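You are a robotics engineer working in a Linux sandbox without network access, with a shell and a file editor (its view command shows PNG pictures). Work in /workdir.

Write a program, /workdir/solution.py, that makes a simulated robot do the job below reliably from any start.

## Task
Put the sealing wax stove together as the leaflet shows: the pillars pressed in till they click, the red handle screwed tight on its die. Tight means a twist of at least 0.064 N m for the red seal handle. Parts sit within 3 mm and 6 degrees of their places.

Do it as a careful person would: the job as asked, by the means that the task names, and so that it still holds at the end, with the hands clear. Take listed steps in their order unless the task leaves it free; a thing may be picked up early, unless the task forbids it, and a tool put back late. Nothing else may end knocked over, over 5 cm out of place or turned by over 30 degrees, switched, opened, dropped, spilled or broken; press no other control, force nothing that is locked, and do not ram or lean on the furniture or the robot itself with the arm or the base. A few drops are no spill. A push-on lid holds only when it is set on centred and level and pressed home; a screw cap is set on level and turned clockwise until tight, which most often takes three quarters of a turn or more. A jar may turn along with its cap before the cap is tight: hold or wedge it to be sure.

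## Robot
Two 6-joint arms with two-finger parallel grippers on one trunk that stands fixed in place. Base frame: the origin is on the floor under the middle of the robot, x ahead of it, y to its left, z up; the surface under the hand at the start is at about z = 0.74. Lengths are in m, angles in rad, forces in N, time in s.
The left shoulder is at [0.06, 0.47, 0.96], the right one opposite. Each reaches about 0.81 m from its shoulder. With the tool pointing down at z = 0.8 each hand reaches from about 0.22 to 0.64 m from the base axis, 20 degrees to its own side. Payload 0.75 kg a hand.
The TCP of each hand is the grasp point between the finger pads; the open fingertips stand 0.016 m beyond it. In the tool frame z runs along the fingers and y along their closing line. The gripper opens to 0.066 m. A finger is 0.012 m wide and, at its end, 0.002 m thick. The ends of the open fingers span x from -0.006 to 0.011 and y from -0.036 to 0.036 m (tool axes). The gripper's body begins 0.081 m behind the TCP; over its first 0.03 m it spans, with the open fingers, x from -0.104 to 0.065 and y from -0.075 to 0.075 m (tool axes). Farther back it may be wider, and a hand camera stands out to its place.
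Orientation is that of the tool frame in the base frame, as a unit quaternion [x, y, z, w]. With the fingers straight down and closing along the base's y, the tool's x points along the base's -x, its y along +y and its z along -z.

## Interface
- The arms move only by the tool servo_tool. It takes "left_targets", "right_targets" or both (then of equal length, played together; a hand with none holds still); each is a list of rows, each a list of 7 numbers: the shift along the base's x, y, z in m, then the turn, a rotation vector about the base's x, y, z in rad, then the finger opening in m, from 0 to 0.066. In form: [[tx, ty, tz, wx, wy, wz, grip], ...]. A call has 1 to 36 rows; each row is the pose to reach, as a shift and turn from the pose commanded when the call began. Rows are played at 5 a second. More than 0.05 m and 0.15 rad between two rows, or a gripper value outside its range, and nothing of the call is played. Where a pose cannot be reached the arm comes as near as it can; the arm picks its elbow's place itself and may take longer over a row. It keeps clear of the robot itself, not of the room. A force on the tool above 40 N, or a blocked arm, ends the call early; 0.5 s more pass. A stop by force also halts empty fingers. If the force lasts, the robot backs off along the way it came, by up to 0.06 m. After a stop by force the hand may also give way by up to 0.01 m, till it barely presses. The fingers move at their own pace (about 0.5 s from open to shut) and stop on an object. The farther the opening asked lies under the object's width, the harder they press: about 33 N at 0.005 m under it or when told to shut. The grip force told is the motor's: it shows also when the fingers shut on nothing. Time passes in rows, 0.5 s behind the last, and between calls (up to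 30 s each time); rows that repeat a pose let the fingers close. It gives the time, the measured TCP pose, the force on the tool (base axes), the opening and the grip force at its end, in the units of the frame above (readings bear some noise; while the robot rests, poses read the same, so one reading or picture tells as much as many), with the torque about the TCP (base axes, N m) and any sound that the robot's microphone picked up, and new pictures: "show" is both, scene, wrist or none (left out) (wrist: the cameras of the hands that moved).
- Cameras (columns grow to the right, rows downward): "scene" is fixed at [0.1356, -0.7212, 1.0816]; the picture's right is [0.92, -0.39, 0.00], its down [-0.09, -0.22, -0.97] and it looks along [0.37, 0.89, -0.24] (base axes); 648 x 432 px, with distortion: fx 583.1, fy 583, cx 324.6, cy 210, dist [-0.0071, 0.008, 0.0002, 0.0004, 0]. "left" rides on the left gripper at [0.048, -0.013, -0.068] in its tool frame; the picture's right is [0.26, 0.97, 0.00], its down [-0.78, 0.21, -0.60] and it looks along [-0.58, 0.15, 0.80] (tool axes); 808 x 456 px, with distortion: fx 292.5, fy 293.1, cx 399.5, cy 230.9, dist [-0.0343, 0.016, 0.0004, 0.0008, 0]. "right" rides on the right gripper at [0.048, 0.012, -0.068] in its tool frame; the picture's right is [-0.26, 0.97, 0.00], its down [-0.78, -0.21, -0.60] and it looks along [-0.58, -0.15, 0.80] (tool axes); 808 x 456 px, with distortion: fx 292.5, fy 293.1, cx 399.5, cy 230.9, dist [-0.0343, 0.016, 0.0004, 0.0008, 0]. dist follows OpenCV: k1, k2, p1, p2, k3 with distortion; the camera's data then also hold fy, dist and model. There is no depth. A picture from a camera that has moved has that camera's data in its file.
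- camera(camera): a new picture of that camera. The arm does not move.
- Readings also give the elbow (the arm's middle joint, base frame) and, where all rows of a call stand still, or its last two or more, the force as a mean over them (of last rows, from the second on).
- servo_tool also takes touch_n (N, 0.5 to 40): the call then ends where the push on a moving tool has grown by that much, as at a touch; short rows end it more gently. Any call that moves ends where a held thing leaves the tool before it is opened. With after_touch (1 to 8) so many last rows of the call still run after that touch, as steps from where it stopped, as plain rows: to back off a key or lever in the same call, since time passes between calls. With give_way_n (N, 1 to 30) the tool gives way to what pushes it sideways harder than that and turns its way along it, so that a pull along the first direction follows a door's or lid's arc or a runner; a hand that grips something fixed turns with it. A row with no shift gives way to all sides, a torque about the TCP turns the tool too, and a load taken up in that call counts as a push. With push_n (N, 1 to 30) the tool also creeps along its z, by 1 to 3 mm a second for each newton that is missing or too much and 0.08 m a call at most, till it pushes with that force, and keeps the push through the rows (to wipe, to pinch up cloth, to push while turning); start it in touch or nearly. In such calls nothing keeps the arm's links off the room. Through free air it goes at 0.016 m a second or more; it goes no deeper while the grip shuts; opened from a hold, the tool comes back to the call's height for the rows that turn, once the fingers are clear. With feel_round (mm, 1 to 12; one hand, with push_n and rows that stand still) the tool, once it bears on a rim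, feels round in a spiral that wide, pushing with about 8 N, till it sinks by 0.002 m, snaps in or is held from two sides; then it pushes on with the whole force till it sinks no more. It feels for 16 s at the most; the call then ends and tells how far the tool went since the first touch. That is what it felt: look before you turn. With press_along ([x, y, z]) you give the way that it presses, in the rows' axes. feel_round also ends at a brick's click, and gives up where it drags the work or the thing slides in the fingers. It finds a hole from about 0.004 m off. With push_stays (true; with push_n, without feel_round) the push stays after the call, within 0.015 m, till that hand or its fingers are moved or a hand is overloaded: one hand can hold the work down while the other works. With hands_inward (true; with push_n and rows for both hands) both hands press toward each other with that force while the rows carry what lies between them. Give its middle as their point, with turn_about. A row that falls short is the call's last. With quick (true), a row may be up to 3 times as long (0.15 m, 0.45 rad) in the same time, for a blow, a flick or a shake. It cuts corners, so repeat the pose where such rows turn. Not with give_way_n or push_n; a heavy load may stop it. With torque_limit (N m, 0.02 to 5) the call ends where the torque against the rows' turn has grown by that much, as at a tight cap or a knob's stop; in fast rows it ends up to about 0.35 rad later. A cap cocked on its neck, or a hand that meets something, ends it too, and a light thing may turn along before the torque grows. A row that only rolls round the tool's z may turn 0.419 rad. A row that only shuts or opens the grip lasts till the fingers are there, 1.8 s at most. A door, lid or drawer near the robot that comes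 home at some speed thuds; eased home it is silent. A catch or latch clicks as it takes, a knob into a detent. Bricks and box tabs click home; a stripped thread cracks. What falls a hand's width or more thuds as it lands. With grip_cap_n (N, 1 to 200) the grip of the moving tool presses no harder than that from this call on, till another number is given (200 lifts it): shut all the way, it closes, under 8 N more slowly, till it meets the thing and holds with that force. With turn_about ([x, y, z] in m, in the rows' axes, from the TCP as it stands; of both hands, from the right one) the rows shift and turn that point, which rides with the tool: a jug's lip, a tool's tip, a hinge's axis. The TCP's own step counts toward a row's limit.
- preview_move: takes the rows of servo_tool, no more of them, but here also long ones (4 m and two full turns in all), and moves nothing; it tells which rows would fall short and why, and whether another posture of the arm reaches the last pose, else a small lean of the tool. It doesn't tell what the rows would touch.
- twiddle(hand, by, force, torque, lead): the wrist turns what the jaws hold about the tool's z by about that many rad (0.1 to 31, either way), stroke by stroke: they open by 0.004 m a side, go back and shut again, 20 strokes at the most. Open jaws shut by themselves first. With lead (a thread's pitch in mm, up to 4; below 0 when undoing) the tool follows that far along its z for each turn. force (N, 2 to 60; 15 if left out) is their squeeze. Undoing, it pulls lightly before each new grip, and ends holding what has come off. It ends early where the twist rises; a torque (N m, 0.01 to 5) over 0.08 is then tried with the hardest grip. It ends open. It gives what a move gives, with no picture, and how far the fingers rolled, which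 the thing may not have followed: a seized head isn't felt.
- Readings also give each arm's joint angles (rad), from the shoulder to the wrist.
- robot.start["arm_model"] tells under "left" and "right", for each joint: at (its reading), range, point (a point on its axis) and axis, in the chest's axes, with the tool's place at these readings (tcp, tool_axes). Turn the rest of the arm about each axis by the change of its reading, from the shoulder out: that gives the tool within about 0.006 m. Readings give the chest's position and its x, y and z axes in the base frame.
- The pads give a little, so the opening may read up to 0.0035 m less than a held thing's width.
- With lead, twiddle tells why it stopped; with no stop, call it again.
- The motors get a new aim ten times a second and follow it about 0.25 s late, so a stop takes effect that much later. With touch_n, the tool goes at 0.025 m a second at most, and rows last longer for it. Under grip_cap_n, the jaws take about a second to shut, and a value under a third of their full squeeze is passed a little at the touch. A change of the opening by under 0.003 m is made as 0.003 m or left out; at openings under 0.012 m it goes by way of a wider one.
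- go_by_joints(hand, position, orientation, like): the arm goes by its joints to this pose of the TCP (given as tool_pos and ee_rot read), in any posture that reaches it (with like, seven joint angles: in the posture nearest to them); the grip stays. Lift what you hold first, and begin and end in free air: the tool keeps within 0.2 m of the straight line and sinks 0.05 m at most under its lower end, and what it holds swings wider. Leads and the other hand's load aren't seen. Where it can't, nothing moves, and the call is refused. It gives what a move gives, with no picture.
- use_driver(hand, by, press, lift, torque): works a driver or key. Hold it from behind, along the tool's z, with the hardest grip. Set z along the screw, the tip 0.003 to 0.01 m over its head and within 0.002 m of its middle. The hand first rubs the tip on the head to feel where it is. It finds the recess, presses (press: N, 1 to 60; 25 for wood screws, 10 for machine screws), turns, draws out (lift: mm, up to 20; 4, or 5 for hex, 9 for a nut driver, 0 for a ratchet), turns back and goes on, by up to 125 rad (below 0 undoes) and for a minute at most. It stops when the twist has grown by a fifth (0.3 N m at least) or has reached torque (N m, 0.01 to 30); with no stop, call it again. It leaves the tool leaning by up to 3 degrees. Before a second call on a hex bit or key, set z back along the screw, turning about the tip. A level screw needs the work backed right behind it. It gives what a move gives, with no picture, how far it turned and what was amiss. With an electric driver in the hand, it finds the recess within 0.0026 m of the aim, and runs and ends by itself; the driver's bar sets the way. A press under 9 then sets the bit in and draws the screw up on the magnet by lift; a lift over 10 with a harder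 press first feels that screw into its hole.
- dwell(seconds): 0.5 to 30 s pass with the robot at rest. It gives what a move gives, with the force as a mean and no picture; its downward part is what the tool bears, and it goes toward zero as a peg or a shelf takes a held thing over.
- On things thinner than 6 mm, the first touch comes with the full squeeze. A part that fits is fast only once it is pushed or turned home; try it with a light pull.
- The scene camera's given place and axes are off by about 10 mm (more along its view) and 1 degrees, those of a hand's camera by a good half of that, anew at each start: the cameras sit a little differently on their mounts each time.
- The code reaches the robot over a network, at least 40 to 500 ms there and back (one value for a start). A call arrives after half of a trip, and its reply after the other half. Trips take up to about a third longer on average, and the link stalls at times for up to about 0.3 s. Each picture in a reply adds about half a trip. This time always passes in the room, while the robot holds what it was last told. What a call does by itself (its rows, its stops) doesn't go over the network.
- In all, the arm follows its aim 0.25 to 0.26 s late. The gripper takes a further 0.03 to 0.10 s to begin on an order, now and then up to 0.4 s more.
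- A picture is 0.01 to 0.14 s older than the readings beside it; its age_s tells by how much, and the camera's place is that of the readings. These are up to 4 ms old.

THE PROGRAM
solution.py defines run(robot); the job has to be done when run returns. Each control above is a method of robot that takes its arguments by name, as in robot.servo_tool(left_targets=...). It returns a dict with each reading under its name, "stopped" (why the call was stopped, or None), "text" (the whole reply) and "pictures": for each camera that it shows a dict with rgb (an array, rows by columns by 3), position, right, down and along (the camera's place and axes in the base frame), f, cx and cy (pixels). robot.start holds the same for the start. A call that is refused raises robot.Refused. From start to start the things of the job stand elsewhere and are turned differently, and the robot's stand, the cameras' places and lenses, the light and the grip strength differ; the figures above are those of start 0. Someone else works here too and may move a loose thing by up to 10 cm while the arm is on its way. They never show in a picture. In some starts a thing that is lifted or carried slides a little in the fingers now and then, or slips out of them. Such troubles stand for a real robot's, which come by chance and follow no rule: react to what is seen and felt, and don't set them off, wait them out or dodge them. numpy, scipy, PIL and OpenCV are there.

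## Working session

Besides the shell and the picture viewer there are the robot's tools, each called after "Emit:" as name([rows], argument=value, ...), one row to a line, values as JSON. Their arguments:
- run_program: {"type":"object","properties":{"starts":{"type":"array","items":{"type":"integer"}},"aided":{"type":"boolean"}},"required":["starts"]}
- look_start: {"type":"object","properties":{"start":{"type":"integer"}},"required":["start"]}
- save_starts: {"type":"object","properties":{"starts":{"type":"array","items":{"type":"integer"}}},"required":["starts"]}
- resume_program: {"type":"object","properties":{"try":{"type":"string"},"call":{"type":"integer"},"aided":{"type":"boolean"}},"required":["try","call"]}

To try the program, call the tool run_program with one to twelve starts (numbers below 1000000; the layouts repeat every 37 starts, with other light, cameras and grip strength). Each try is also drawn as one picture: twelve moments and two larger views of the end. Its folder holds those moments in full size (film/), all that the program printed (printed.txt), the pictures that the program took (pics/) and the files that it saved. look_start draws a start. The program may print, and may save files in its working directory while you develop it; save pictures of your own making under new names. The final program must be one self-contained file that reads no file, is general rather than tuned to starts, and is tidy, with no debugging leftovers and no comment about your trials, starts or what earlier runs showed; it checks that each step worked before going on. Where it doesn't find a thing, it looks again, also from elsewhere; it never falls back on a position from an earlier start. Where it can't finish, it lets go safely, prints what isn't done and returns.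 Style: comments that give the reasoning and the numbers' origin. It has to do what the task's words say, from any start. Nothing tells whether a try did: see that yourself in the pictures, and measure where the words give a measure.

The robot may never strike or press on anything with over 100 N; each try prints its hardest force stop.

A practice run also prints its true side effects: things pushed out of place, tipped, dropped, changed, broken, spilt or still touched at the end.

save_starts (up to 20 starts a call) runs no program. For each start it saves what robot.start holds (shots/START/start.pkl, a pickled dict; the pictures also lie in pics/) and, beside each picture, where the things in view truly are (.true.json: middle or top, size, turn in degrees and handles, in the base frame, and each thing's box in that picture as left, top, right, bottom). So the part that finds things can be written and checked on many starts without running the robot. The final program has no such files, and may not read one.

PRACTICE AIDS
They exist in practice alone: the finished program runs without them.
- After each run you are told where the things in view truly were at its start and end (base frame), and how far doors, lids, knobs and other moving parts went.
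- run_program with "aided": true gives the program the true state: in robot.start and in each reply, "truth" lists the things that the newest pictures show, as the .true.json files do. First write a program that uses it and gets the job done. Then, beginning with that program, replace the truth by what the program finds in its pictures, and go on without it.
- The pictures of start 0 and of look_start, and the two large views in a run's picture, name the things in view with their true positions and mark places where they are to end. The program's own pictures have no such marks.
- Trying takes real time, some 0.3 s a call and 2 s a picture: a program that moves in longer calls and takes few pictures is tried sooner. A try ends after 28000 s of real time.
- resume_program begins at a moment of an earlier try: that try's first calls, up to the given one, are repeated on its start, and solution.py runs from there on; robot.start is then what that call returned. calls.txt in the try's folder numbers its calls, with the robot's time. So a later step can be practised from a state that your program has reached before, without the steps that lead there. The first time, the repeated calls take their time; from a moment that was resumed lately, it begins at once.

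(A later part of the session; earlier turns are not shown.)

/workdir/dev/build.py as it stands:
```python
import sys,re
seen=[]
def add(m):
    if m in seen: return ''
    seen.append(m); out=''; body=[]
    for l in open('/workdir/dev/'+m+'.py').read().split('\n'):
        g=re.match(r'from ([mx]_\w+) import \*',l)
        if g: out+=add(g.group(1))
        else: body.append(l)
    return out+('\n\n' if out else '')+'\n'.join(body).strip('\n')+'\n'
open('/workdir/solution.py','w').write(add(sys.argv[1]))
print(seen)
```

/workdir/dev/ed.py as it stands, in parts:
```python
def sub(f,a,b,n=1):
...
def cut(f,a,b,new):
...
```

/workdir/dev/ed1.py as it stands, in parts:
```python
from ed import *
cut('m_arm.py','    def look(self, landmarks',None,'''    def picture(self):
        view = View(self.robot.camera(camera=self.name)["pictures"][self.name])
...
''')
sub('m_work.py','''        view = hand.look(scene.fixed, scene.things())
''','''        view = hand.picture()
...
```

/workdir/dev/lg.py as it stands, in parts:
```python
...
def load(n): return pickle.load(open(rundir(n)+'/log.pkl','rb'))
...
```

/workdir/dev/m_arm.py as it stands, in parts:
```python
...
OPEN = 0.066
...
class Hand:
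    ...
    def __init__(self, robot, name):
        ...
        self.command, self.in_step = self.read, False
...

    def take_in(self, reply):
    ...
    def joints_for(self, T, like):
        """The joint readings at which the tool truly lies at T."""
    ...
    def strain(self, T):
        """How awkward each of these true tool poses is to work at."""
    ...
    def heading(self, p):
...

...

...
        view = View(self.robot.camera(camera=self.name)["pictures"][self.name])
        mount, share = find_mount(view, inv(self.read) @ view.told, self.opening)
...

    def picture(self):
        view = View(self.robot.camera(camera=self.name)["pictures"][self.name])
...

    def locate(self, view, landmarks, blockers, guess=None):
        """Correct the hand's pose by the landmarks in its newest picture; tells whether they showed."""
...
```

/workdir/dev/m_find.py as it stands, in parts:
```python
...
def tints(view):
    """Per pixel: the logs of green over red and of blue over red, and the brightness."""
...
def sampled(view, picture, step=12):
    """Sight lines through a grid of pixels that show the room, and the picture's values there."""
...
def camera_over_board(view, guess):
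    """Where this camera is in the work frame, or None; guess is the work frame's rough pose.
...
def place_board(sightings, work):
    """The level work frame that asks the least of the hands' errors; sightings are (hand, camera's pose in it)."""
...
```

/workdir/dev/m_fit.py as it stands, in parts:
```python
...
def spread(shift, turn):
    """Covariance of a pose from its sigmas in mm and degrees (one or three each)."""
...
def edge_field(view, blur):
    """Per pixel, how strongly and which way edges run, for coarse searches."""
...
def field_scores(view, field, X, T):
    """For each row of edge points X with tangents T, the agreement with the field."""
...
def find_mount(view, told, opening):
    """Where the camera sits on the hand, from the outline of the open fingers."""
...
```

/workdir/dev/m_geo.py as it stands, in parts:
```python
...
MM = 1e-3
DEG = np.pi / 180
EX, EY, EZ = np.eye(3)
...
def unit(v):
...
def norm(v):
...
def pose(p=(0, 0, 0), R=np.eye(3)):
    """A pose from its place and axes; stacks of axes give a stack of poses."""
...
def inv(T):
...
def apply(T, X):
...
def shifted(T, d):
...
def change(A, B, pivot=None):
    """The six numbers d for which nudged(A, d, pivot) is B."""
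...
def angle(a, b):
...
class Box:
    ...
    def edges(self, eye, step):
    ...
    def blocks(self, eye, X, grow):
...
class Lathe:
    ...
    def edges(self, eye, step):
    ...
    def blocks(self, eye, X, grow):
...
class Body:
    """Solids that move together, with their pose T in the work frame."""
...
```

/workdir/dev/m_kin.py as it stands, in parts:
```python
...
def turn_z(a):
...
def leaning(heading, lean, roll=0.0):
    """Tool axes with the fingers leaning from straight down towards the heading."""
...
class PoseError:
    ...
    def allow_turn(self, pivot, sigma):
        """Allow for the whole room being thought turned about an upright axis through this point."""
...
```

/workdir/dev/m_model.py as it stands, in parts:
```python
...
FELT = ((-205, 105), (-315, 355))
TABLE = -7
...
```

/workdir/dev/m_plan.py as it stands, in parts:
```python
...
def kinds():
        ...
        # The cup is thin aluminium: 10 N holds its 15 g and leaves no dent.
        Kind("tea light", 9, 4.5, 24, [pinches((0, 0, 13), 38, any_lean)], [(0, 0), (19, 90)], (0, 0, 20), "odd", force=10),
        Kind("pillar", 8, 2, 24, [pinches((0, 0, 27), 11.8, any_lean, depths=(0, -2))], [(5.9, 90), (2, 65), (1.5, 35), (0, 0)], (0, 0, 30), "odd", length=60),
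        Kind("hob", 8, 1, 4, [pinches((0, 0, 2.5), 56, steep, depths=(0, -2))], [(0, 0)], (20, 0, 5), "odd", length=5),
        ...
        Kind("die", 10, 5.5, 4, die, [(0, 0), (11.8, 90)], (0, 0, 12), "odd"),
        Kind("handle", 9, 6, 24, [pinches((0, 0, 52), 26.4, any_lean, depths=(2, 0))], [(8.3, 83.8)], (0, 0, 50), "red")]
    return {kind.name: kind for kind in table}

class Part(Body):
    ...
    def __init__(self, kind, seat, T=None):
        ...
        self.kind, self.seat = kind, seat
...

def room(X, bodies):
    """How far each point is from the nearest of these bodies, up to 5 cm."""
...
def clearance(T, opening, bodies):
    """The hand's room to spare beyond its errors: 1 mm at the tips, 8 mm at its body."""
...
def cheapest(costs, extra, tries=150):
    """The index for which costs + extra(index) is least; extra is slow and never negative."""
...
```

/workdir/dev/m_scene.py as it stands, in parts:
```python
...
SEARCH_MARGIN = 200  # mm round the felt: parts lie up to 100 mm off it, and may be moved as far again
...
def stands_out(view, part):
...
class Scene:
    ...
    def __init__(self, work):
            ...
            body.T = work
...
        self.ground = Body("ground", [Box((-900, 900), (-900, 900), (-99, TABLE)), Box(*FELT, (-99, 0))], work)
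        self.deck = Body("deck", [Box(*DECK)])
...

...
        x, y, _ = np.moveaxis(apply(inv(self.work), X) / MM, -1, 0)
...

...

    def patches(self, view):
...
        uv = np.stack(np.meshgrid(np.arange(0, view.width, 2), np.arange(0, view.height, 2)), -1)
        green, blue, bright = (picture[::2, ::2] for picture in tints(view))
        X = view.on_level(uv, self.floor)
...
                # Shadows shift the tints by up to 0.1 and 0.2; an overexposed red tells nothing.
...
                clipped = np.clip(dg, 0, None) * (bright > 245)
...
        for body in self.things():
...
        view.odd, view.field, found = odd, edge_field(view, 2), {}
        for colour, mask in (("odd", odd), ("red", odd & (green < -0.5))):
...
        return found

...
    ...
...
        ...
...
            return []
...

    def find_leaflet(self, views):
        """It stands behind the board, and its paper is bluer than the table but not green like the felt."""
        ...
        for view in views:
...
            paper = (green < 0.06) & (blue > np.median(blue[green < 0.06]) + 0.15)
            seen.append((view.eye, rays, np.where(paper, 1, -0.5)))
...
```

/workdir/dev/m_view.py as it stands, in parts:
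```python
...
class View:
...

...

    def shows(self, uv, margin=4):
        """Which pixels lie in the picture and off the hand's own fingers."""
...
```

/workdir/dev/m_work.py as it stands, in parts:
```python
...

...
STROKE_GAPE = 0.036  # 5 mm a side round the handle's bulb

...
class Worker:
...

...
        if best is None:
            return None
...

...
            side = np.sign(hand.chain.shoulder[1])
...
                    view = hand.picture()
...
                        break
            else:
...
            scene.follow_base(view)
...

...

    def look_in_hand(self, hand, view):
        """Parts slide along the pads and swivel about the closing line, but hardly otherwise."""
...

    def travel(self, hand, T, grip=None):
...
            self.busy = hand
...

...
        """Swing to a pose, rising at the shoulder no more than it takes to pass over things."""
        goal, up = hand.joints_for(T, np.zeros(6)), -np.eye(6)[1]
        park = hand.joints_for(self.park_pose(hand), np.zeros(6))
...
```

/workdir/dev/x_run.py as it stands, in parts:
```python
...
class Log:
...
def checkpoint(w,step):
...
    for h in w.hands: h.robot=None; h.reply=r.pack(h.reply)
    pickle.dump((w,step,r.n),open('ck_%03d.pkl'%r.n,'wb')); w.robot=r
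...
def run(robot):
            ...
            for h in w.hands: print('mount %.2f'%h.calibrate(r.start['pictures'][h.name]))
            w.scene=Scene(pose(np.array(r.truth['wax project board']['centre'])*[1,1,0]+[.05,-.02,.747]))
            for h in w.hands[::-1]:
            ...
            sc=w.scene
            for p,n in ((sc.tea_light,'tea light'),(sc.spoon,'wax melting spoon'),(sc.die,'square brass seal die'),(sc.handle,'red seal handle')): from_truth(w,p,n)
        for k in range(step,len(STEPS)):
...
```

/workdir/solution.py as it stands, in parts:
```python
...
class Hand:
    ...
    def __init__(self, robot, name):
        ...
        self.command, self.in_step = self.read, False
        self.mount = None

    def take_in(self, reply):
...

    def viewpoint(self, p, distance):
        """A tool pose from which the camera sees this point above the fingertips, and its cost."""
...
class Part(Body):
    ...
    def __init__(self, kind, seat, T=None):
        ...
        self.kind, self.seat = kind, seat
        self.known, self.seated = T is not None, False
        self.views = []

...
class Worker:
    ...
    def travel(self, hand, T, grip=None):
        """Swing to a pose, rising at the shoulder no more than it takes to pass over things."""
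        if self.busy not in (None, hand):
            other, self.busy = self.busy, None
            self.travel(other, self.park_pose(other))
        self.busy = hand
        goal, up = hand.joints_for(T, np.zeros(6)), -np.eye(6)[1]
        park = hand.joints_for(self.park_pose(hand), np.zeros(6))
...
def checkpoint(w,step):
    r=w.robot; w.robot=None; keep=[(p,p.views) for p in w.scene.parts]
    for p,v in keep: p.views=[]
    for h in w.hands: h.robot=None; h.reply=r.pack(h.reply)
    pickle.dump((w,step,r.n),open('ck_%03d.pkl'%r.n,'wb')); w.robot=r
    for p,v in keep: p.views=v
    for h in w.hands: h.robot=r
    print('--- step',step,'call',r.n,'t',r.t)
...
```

```bash
cd /workdir/dev; python - <<'E'
from ed import *
cut('m_scene.py','    def patches(self','    def find_leaflet','''    def off_felt(self, X):
        """How far (mm) these points lie outside the felt's outline; below 0 inside."""
        x, y, _ = np.moveaxis(apply(inv(self.work), X) / MM, -1, 0)
        return np.max([FELT[0][0] - x, x - FELT[0][1], FELT[1][0] - y, y - FELT[1][1]], axis=0)

    def tops(self):
        """The base's slab and the rack: wide enough for a part to come to lie on."""
        return [Body(body.name, body.bulk[:1], body.T) for body in (self.base, self.rack)]

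    def patches(self, view):
        """Patches of pixels, by colour, that belong neither to the ground nor to a thing whose place is known."""
        uv = np.stack(np.meshgrid(np.arange(0, view.width, 2), np.arange(0, view.height, 2)), -1)
        green, blue, bright = (picture[::2, ::2] for picture in tints(view))
        X = view.on_level(uv, self.floor)
        off = self.off_felt(X)
        odd = seen = view.shows(uv) & (bright > 40) & (off < SEARCH_MARGIN)
        # Each ground with where it surely shows and where it may.
        grounds = [(off < -10, off < 10), ((off > 10) & (off < 100), off > -10)]
        grounds += [[top.blocks(view.eye, X.reshape(-1, 3), grow * MM).reshape(off.shape) for grow in (-3, 2)]
                    for top in self.tops()]
        for k, (surely, maybe) in enumerate(grounds):
            for in_front, _ in grounds[max(k + 1, 2):]:
                surely = surely & ~in_front
            if (seen & surely).any():
                # Shadows shift the tints by up to 0.1 and 0.2; an overexposed red tells nothing.
                dg, db = (tint - np.median(tint[seen & surely]) for tint in (green, blue))
                clipped = np.clip(dg, 0, None) * (bright > 245)
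                odd = odd & ~(maybe & (np.hypot((dg - clipped) / 0.13, (db - clipped) / 0.22) < 1))
        for body in self.things():
            rest = Body(body.name, body.bulk[body in (self.base, self.rack):], body.T)
            odd[odd] = ~rest.blocks(view.eye, X[odd], 2 * MM)
        view.odd, view.field, found = odd, edge_field(view, 2), {}
        for colour, mask in (("odd", odd), ("red", odd & (green < -0.5))):
            count, label = cv2.connectedComponents(cv2.morphologyEx(mask.astype(np.uint8), cv2.MORPH_OPEN, np.ones((3, 3))))
            # Parts cover from 3 to 35 square cm.
            patches = [uv[label == k] for k in range(1, count)]
            found[colour] = [p for p in patches if 1e-4 < 4 * view.pixel_area(X[p[:, 1] // 2, p[:, 0] // 2]).sum() < 6e-3]
        return found

    def settle(self, part, eye):
        """One picture hardly tells how far off a part is: slide it along the sight line till it rests."""
        sight = part.middle - eye
        for _ in range(3):
            gap = room(apply(part.T, part.kind.points), [self.ground] + self.things(part)).min()
            part.T = shifted(part.T, sight * np.clip(gap, -0.01, 0.01) / abs(sight[2]))

    def match(self, view, part, patch):
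        """Lay the part on a patch of pixels every way it can rest; gives the best pose and its quality, 0 to 2."""
        kind, fits = part.kind, []
        under = view.on_level(patch.mean(0, keepdims=True), self.floor)
        level = self.work[2, 3] + max([TABLE * MM * (self.off_felt(under)[0] > 0)] + [
            top.bulk[0].hi[2] for top in self.tops() if top.blocks(view.eye, under)[0]])
        for rest in kind.rests:
            arm = np.linalg.norm((apply(rest, kind.points) - apply(rest, kind.key))[:, :2], axis=1).max()
            keys, tries = view.on_level(patch[::1 + len(patch) // 150], level + apply(rest, kind.key)[2]), []
            # Headings are tried so close that no end of it moves by over 7 mm between them.
            for R in turn_z(np.linspace(0, 2 * np.pi, int(2 * np.pi * arm / (7 * MM)), endpoint=False)) @ rest[:3, :3]:
                part.T = pose(keys.mean(0) - R @ kind.key, R)
                X, T = part.edges(view.eye, 3 * MM)
                shown = ~part.blocks(view.eye, X)
                scores = field_scores(view, view.field, X[shown] + (keys - keys.mean(0))[:, None], T[shown]) / shown.sum()
                tries.append((scores.max(), pose(keys[scores.argmax()] - R @ kind.key, R)))
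            unlikely = 0.3 * (rest is not kind.rests[0] and not part.handled)
            for _, part.T in sorted(tries, key=lambda t: -t[0])[:3]:
                for _ in range(2):
                    fit = refit(part, [view], self.things(part), spread((4, 4, 2), (10, 10, 8)), reaches=(5, 3, 2))
                    self.settle(part, view.eye)
                doubts = sum(norm(part.middle - p) < 0.02 for p in part.not_at)
                fits.append((fit.share + stands_out(view, part) - unlikely - 0.25 * doubts, part.T))
        return max(fits, key=lambda f: f[0])

    def scan(self, view):
        """Seek the lost parts in a view, the surest match first; returns where a closer look may find one.

        Seen whole, a part scores 1.2 to 1.9; other things stay under 1.35 from afar and 1.1 from near.
        """
        lost = [part for part in self.parts if not part.known]
        if not lost:
            return None
        patches, before = self.patches(view), [part.T for part in lost]
        matches = [(*self.match(view, part, patch), part, patch) for part in lost for patch in patches[part.kind.colour]]
        hints = []
        for quality, T, part, patch in sorted(matches, key=lambda m: -m[0]):
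            sights = view.eye + view.rays(patch)
            if part.known or any(p.known and p.blocks(view.eye, sights, 2 * MM).mean() > 0.5 for p in lost):
                continue
            part.T = T
            whole = view.shows(view.project(apply(T, part.kind.points))).mean() > 0.85
            part.known = whole and quality > (1.15 if norm(part.middle - view.eye) < 0.25 else 1.4)
            view.matches.append((part.name, quality, whole, part.known, part.middle))
            if quality > 0.8:
                hints.append((part, part.middle))
        for part, T in zip(lost, before):
            part.T = part.T if part.known else T
        return [p for part, p in hints if not part.known]

''')
sub('m_scene.py','''        if not lost:
            return None
''','''        view.matches = []
        if not lost:
            return []
''')
sub('m_scene.py','''        self.ground = Body''','''        self.rack = next(body for body in self.fixed if body.name == "rack")
        self.ground = Body''')
sub('m_scene.py','''            green, blue, _ = tints(view)
            rays, (green, blue) = (lambda r, t: (r, t.T))(*sampled(view, np.dstack([green, blue]), 8))
''','''            rays, tint = sampled(view, np.dstack(tints(view)), 8)
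            green, blue, _ = tint.T
''')
sub('m_view.py','''    def shows(self''','''    def pixel_area(self, X):
        """The area, square to the sight line, that one pixel covers at each of these points."""
        C = apply(inv(self.T), X)
        return C[:, 2] ** 3 / np.linalg.norm(C, axis=1) / self.focal.prod()

    def shows(self''')
sub('m_plan.py','''        self.known, self.seated = T is not None, False
        self.views = []''','''        self.known, self.handled, self.seated = T is not None, False, False
        self.not_at = []  # where it was thought to be, but a close look didn't find it''')
sub('m_plan.py','[(8.3, 83.8), (0, 0)]','[(8.3, 83.8)]')
sub('m_plan.py','[(5.9, 90)], (0, 0, 30)','[(5.9, 90), (2, 65), (1.5, 35), (0, 0)], (0, 0, 30)')
cut('m_arm.py','    def viewpoint(','    def picture(','''    def viewpoints(self, p, distance, aside=0.0):
        """Tool poses from which the camera sees this point above the fingertips, and their costs."""
        sight = self.mount[:3, 3] + distance * self.mount[:3, :3] @ unit([0, -0.3, 1])
        leans = np.arange(-15, 60, 5) * DEG
        poses = np.array([pose(p - R @ sight, R) for R in leaning(self.heading(p), leans, aside)])
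        return poses, self.strain(poses) + (leans / 0.7) ** 2

    def calibrate(self):
        """Find how the camera sits on the hand; tells whether the fingers showed well enough."""
        view = View(self.robot.camera(camera=self.name)["pictures"][self.name])
        mount, share = find_mount(view, inv(self.read) @ view.told, self.opening)
        self.mount = mount
        return share > 0.7

''')
sub('m_arm.py','        self.mount = None\n','        self.mount = inv(self.read) @ View(start["pictures"][name]).told\n')
sub('m_work.py','''    def look_in_hand(''','''    def look_at(self, p, distance, aside=0.0):
        """Look at a point with whichever free hand gets there more easily, from about this far."""
        options = [(hand, T, cost + 10 * more + 0.3 * (hand is not self.busy))
                   for hand, more in product(self.hands, (0, 0.05, 0.1, 0.15)) if not hand.held
                   for T, cost in zip(*hand.viewpoints(p, distance + more, aside))]
        bodies = self.scene.obstacles()
        best, _ = cheapest(np.array([cost for _, _, cost in options]),
                           lambda k: 0 if clearance(options[k][1], OPEN, bodies) > 0.02 else np.inf)
        if best is None:
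            return None
        hand, T, _ = options[best[0]]
        self.travel(hand, T, OPEN)
        return self.look(hand)

    def find_board(self):
        """Each hand looks down on its own half of the table; together they place the board."""
        guess, sightings, views = pose(TABLE_MIDDLE), [], []
        for hand in self.hands[::-1]:
            side = np.sign(hand.chain.shoulder[1])
            for x, y, distance in ((-0.1, 0.2, 0.34), (-0.04, 0.14, 0.38), (-0.14, 0.14, 0.38), (-0.04, 0.26, 0.38)):
                poses, costs = hand.viewpoints(TABLE_MIDDLE + (x, side * y, 0), distance)
                hand.swing([hand.joints_for(poses[costs.argmin()], np.zeros(6))], grip=OPEN)
                if hand.calibrate():
                    view = hand.picture()
                    camera = camera_over_board(view, guess)
                    if camera is not None:
                        sightings.append((hand, camera))
                        views.append(view)
                        break
            else:
                raise Trouble("the %s hand's camera doesn't find the project board" % hand.name)
        self.scene = scene = Scene(place_board(sightings, guess))
        for (hand, camera), view in zip(sightings, views):
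            hand.error.allow_turn(scene.work[:3, 3], 1 * DEG)
            hand.locate(view, scene.fixed, scene.things(), scene.work @ camera)
            scene.follow_base(view)
        scene.find_leaflet(views)
        return views

    def search(self, views, near=None):
        """Find all lost parts: in these views, then by looking where they most likely are."""
        scene, views = self.scene, list(views)
        x, y = (np.arange(a - SEARCH_MARGIN, b + SEARCH_MARGIN, 25) for a, b in FELT)
        cells = apply(scene.work, np.stack(np.meshgrid(x, y, [0]), -1).reshape(-1, 3) * MM)
        gaps = np.linalg.norm(cells[:, None] - cells, axis=2)
        away = scene.off_felt(cells).clip(0) * MM if near is None else np.linalg.norm(cells - near, axis=1)
        chance, hints, tried = np.exp(-away / 0.05), [], []
        for look in range(18):
            for view in filter(None, views):
                hints += scene.scan(view)
                # A cell counts as searched where it shows with its neighbours, so that a part there shows whole.
                shown = view.shows(view.project(cells)) & (np.linalg.norm(cells - view.eye, axis=1) < 0.5)
                for body in scene.things():
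                    shown &= ~body.blocks(view.eye, cells + 0.02 * EZ)
                chance[shown] *= 0.4
                chance[~((gaps < 0.04) @ ~shown)] *= 0.1
            if all(part.known for part in scene.parts):
                return
            found = [part.middle for part in scene.parts if part.known and not part.seated]
            hints = [p for p in hints if all(norm(p - q) > 0.03 for q in tried + found)]
            if hints:
                tried.append(hints[0])
                views = [self.look_at(hints[0], 0.18)]
            else:
                spot = ((gaps < 0.07) @ chance).argmax()
                views = [self.look_at(cells[spot], 0.26, (0, 0.5, -0.5)[look % 3])]
                chance[gaps[spot] < 0.07] *= 0.5
        raise Trouble("the %s is not to be found" % next(part.name for part in scene.parts if not part.known))

    def look_in_hand(''')
sub('m_work.py','''        if self.busy not in (None, hand):
            other, self.busy = self.busy, None
            self.travel(other, self.park_pose(other))
        self.busy = hand
''','''        if hand is not self.busy:
            other = self.hands[hand is self.hands[0]]
            self.swing(other, self.park_pose(other))
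            self.busy = hand
        self.swing(hand, T, grip)

    def swing(self, hand, T, grip=None):
        """Swing to a pose, rising at the shoulder no more than it takes to pass over things."""
''')
sub('m_work.py','''    def travel(self, hand, T, grip=None):
        """Swing to a pose, rising at the shoulder no more than it takes to pass over things."""
''','''    def travel(self, hand, T, grip=None):
        """Take a hand to a pose; the other first gets out of the way."""
''')
sub('m_work.py','''STROKE_GAPE = 0.036''','''TABLE_MIDDLE = np.array([0.52, 0.06, 0.747])  # the middle of what both arms reach, at the felt's height
STROKE_GAPE = 0.036''')
E
cat > x_10.py <<'E'
from x_run import *
NAMES={'tea light':'tea light','spoon':'wax melting spoon','die':'square brass seal die','handle':'red seal handle'}
def run(robot):
    register(); spy(); r=Log(robot); w=Worker(r); t0=time.time()
    scan=Scene.scan
    def s(sc,v):
        t=time.time(); h=scan(sc,v); print(r.n,'scan %.1fs'%(time.time()-t),'; '.join('%s %.2f %s%s d%.2f %s'%(n,q,'' if wh else 'cut ','OK' if k else '',norm(p-v.eye),W_(w,p).round()) for n,q,wh,k,p in v.matches if q>.7)); return h
    Scene.scan=s
    try:
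        w.search(w.find_board())
    except Exception: traceback.print_exc(file=sys.stdout)
    sc=w.scene; O=pose(np.array(r.truth['wax project board']['centre'])*[1,1,0]+[.05,-.02,.747]); out='W %s leaf %.2f looks %d t %.0f |'%(change(O,sc.work)[[0,1,2,5]]/U6[[0,1,2,5]],sc.leaflet.debug[0].share,sum(x[0]=='camera' for x in r.rec)-4,r.t)
    for p in sc.parts:
        if p.name in NAMES and NAMES[p.name] in r.truth:
            t=r.truth[NAMES[p.name]]; mid=apply(p.T,(p.kind.points.min(0)+p.kind.points.max(0))/2)
            out+=' %s %s e%.0f tilt %.0f/%d'%(p.name[:3],'' if p.known else 'LOST',norm(apply(O@inv(sc.work),mid)-t['centre'])/MM,angle(p.T[:3,2],EZ)/DEG,t['tilt'])
    print('RESULT',out); checkpoint(w,0); r.save()
E
python - <<'E'
import sys; sys.path.insert(0,'/workdir/dev')
from ed import *
f='/workdir/dev/x_run.py'
sub(f,"r=w.robot; w.robot=None; keep=[(p,p.views) for p in w.scene.parts]\n    for p,v in keep: p.views=[]\n","r=w.robot; w.robot=None; w.last_view=None\n")
sub(f,"    for p,v in keep: p.views=v\n","")
E
cat > s8.py <<'E'
from s1 import *
S=pickle.load(open('survey.pkl','rb'))
N={'tea light':'tea light','spoon':'wax melting spoon','die':'square brass seal die','handle':'red seal handle'}
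for s in map(int,sys.argv[1:]):
    W,B,V,tr=S[s]; sc=Scene(W); sc.base.T=B; sc.find_leaflet(V[:2]); out='%d'%s; t0=time.time()
    for k,v in enumerate(V):
        sc.scan(v)
        for n,q,wh,kn,p in v.matches:
            part=[x for x in sc.parts if x.name==n][0]
            if kn: out+=' | %d %s %.2f e%.0f t%.0f/%d'%(k,n[:3],q,norm(apply(part.T,(part.kind.points.min(0)+part.kind.points.max(0))/2)-tr[N[n]]['centre'])/MM,angle(part.T[:3,2],EZ)/DEG,tr[N[n]]['tilt'])
    print(out,'LOST',[p.name for p in sc.parts if not p.known],'%.0fs'%(time.time()-t0),flush=True)
E
(python s8.py 0 1 2 3 4 5 & python s8.py 6 7 8 9 10 11; wait) 2>&1 | sort -n
```

```text
0 | 0 spo 1.49 e1 t8/8 | 1 han 1.51 e3 t86/92 LOST ['tea light', 'die'] 11s
1 | 0 die 1.68 e2 t9/0 | 0 spo 1.57 e2 t5/6 | 0 han 1.56 e1 t82/83 LOST ['tea light'] 9s
2 | 0 die 1.58 e1 t2/0 | 1 tea 1.91 e1 t3/0 | 4 han 1.69 e5 t75/83 LOST ['spoon'] 6s
3 | 0 han 1.86 e1 t81/83 | 4 tea 1.59 e1 t4/0 | 4 die 1.53 e1 t0/0 LOST ['spoon'] 14s
4 | 0 spo 1.71 e1 t1/0 | 1 tea 1.45 e1 t2/0 | 2 han 1.61 e1 t83/82 | 2 die 1.59 e1 t20/23 LOST [] 7s
5 | 0 die 1.56 e2 t5/0 | 0 han 1.53 e1 t81/83 LOST ['tea light', 'spoon'] 7s
6 | 0 han 1.83 e1 t81/83 | 0 spo 1.72 e1 t7/6 | 0 die 1.59 e1 t1/0 | 1 tea 1.41 e1 t3/0 LOST [] 6s
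7 | 0 spo 1.75 e1 t6/6 | 0 han 1.70 e2 t91/92 | 2 die 1.53 e1 t2/0 LOST ['tea light'] 7s
8 | 0 han 1.88 e2 t81/83 | 0 spo 1.67 e0 t1/0 | 4 tea 1.95 e1 t4/0 LOST ['die'] 12s
9 | 0 han 1.87 e2 t80/82 | 0 spo 1.51 e1 t5/6 | 2 die 1.55 e1 t0/0 LOST ['tea light'] 9s
10 | 0 han 1.80 e1 t82/83 | 0 die 1.64 e1 t1/0 | 0 spo 1.52 e1 t10/10 | 1 tea 1.50 e1 t3/0 LOST [] 5s
11 | 0 spo 1.69 e1 t31/31 | 0 die 1.42 e2 t5/0 | 4 han 1.88 e1 t81/83 | 4 tea 1.54 e1 t3/0 LOST [] 7s
```

```bash
cd /workdir/dev; python build.py x_10
```

```text
['x_10', 'x_run', 'm_work', 'm_scene', 'm_plan', 'm_find', 'm_arm', 'm_kin', 'm_fit', 'm_model', 'm_view', 'm_geo']
```

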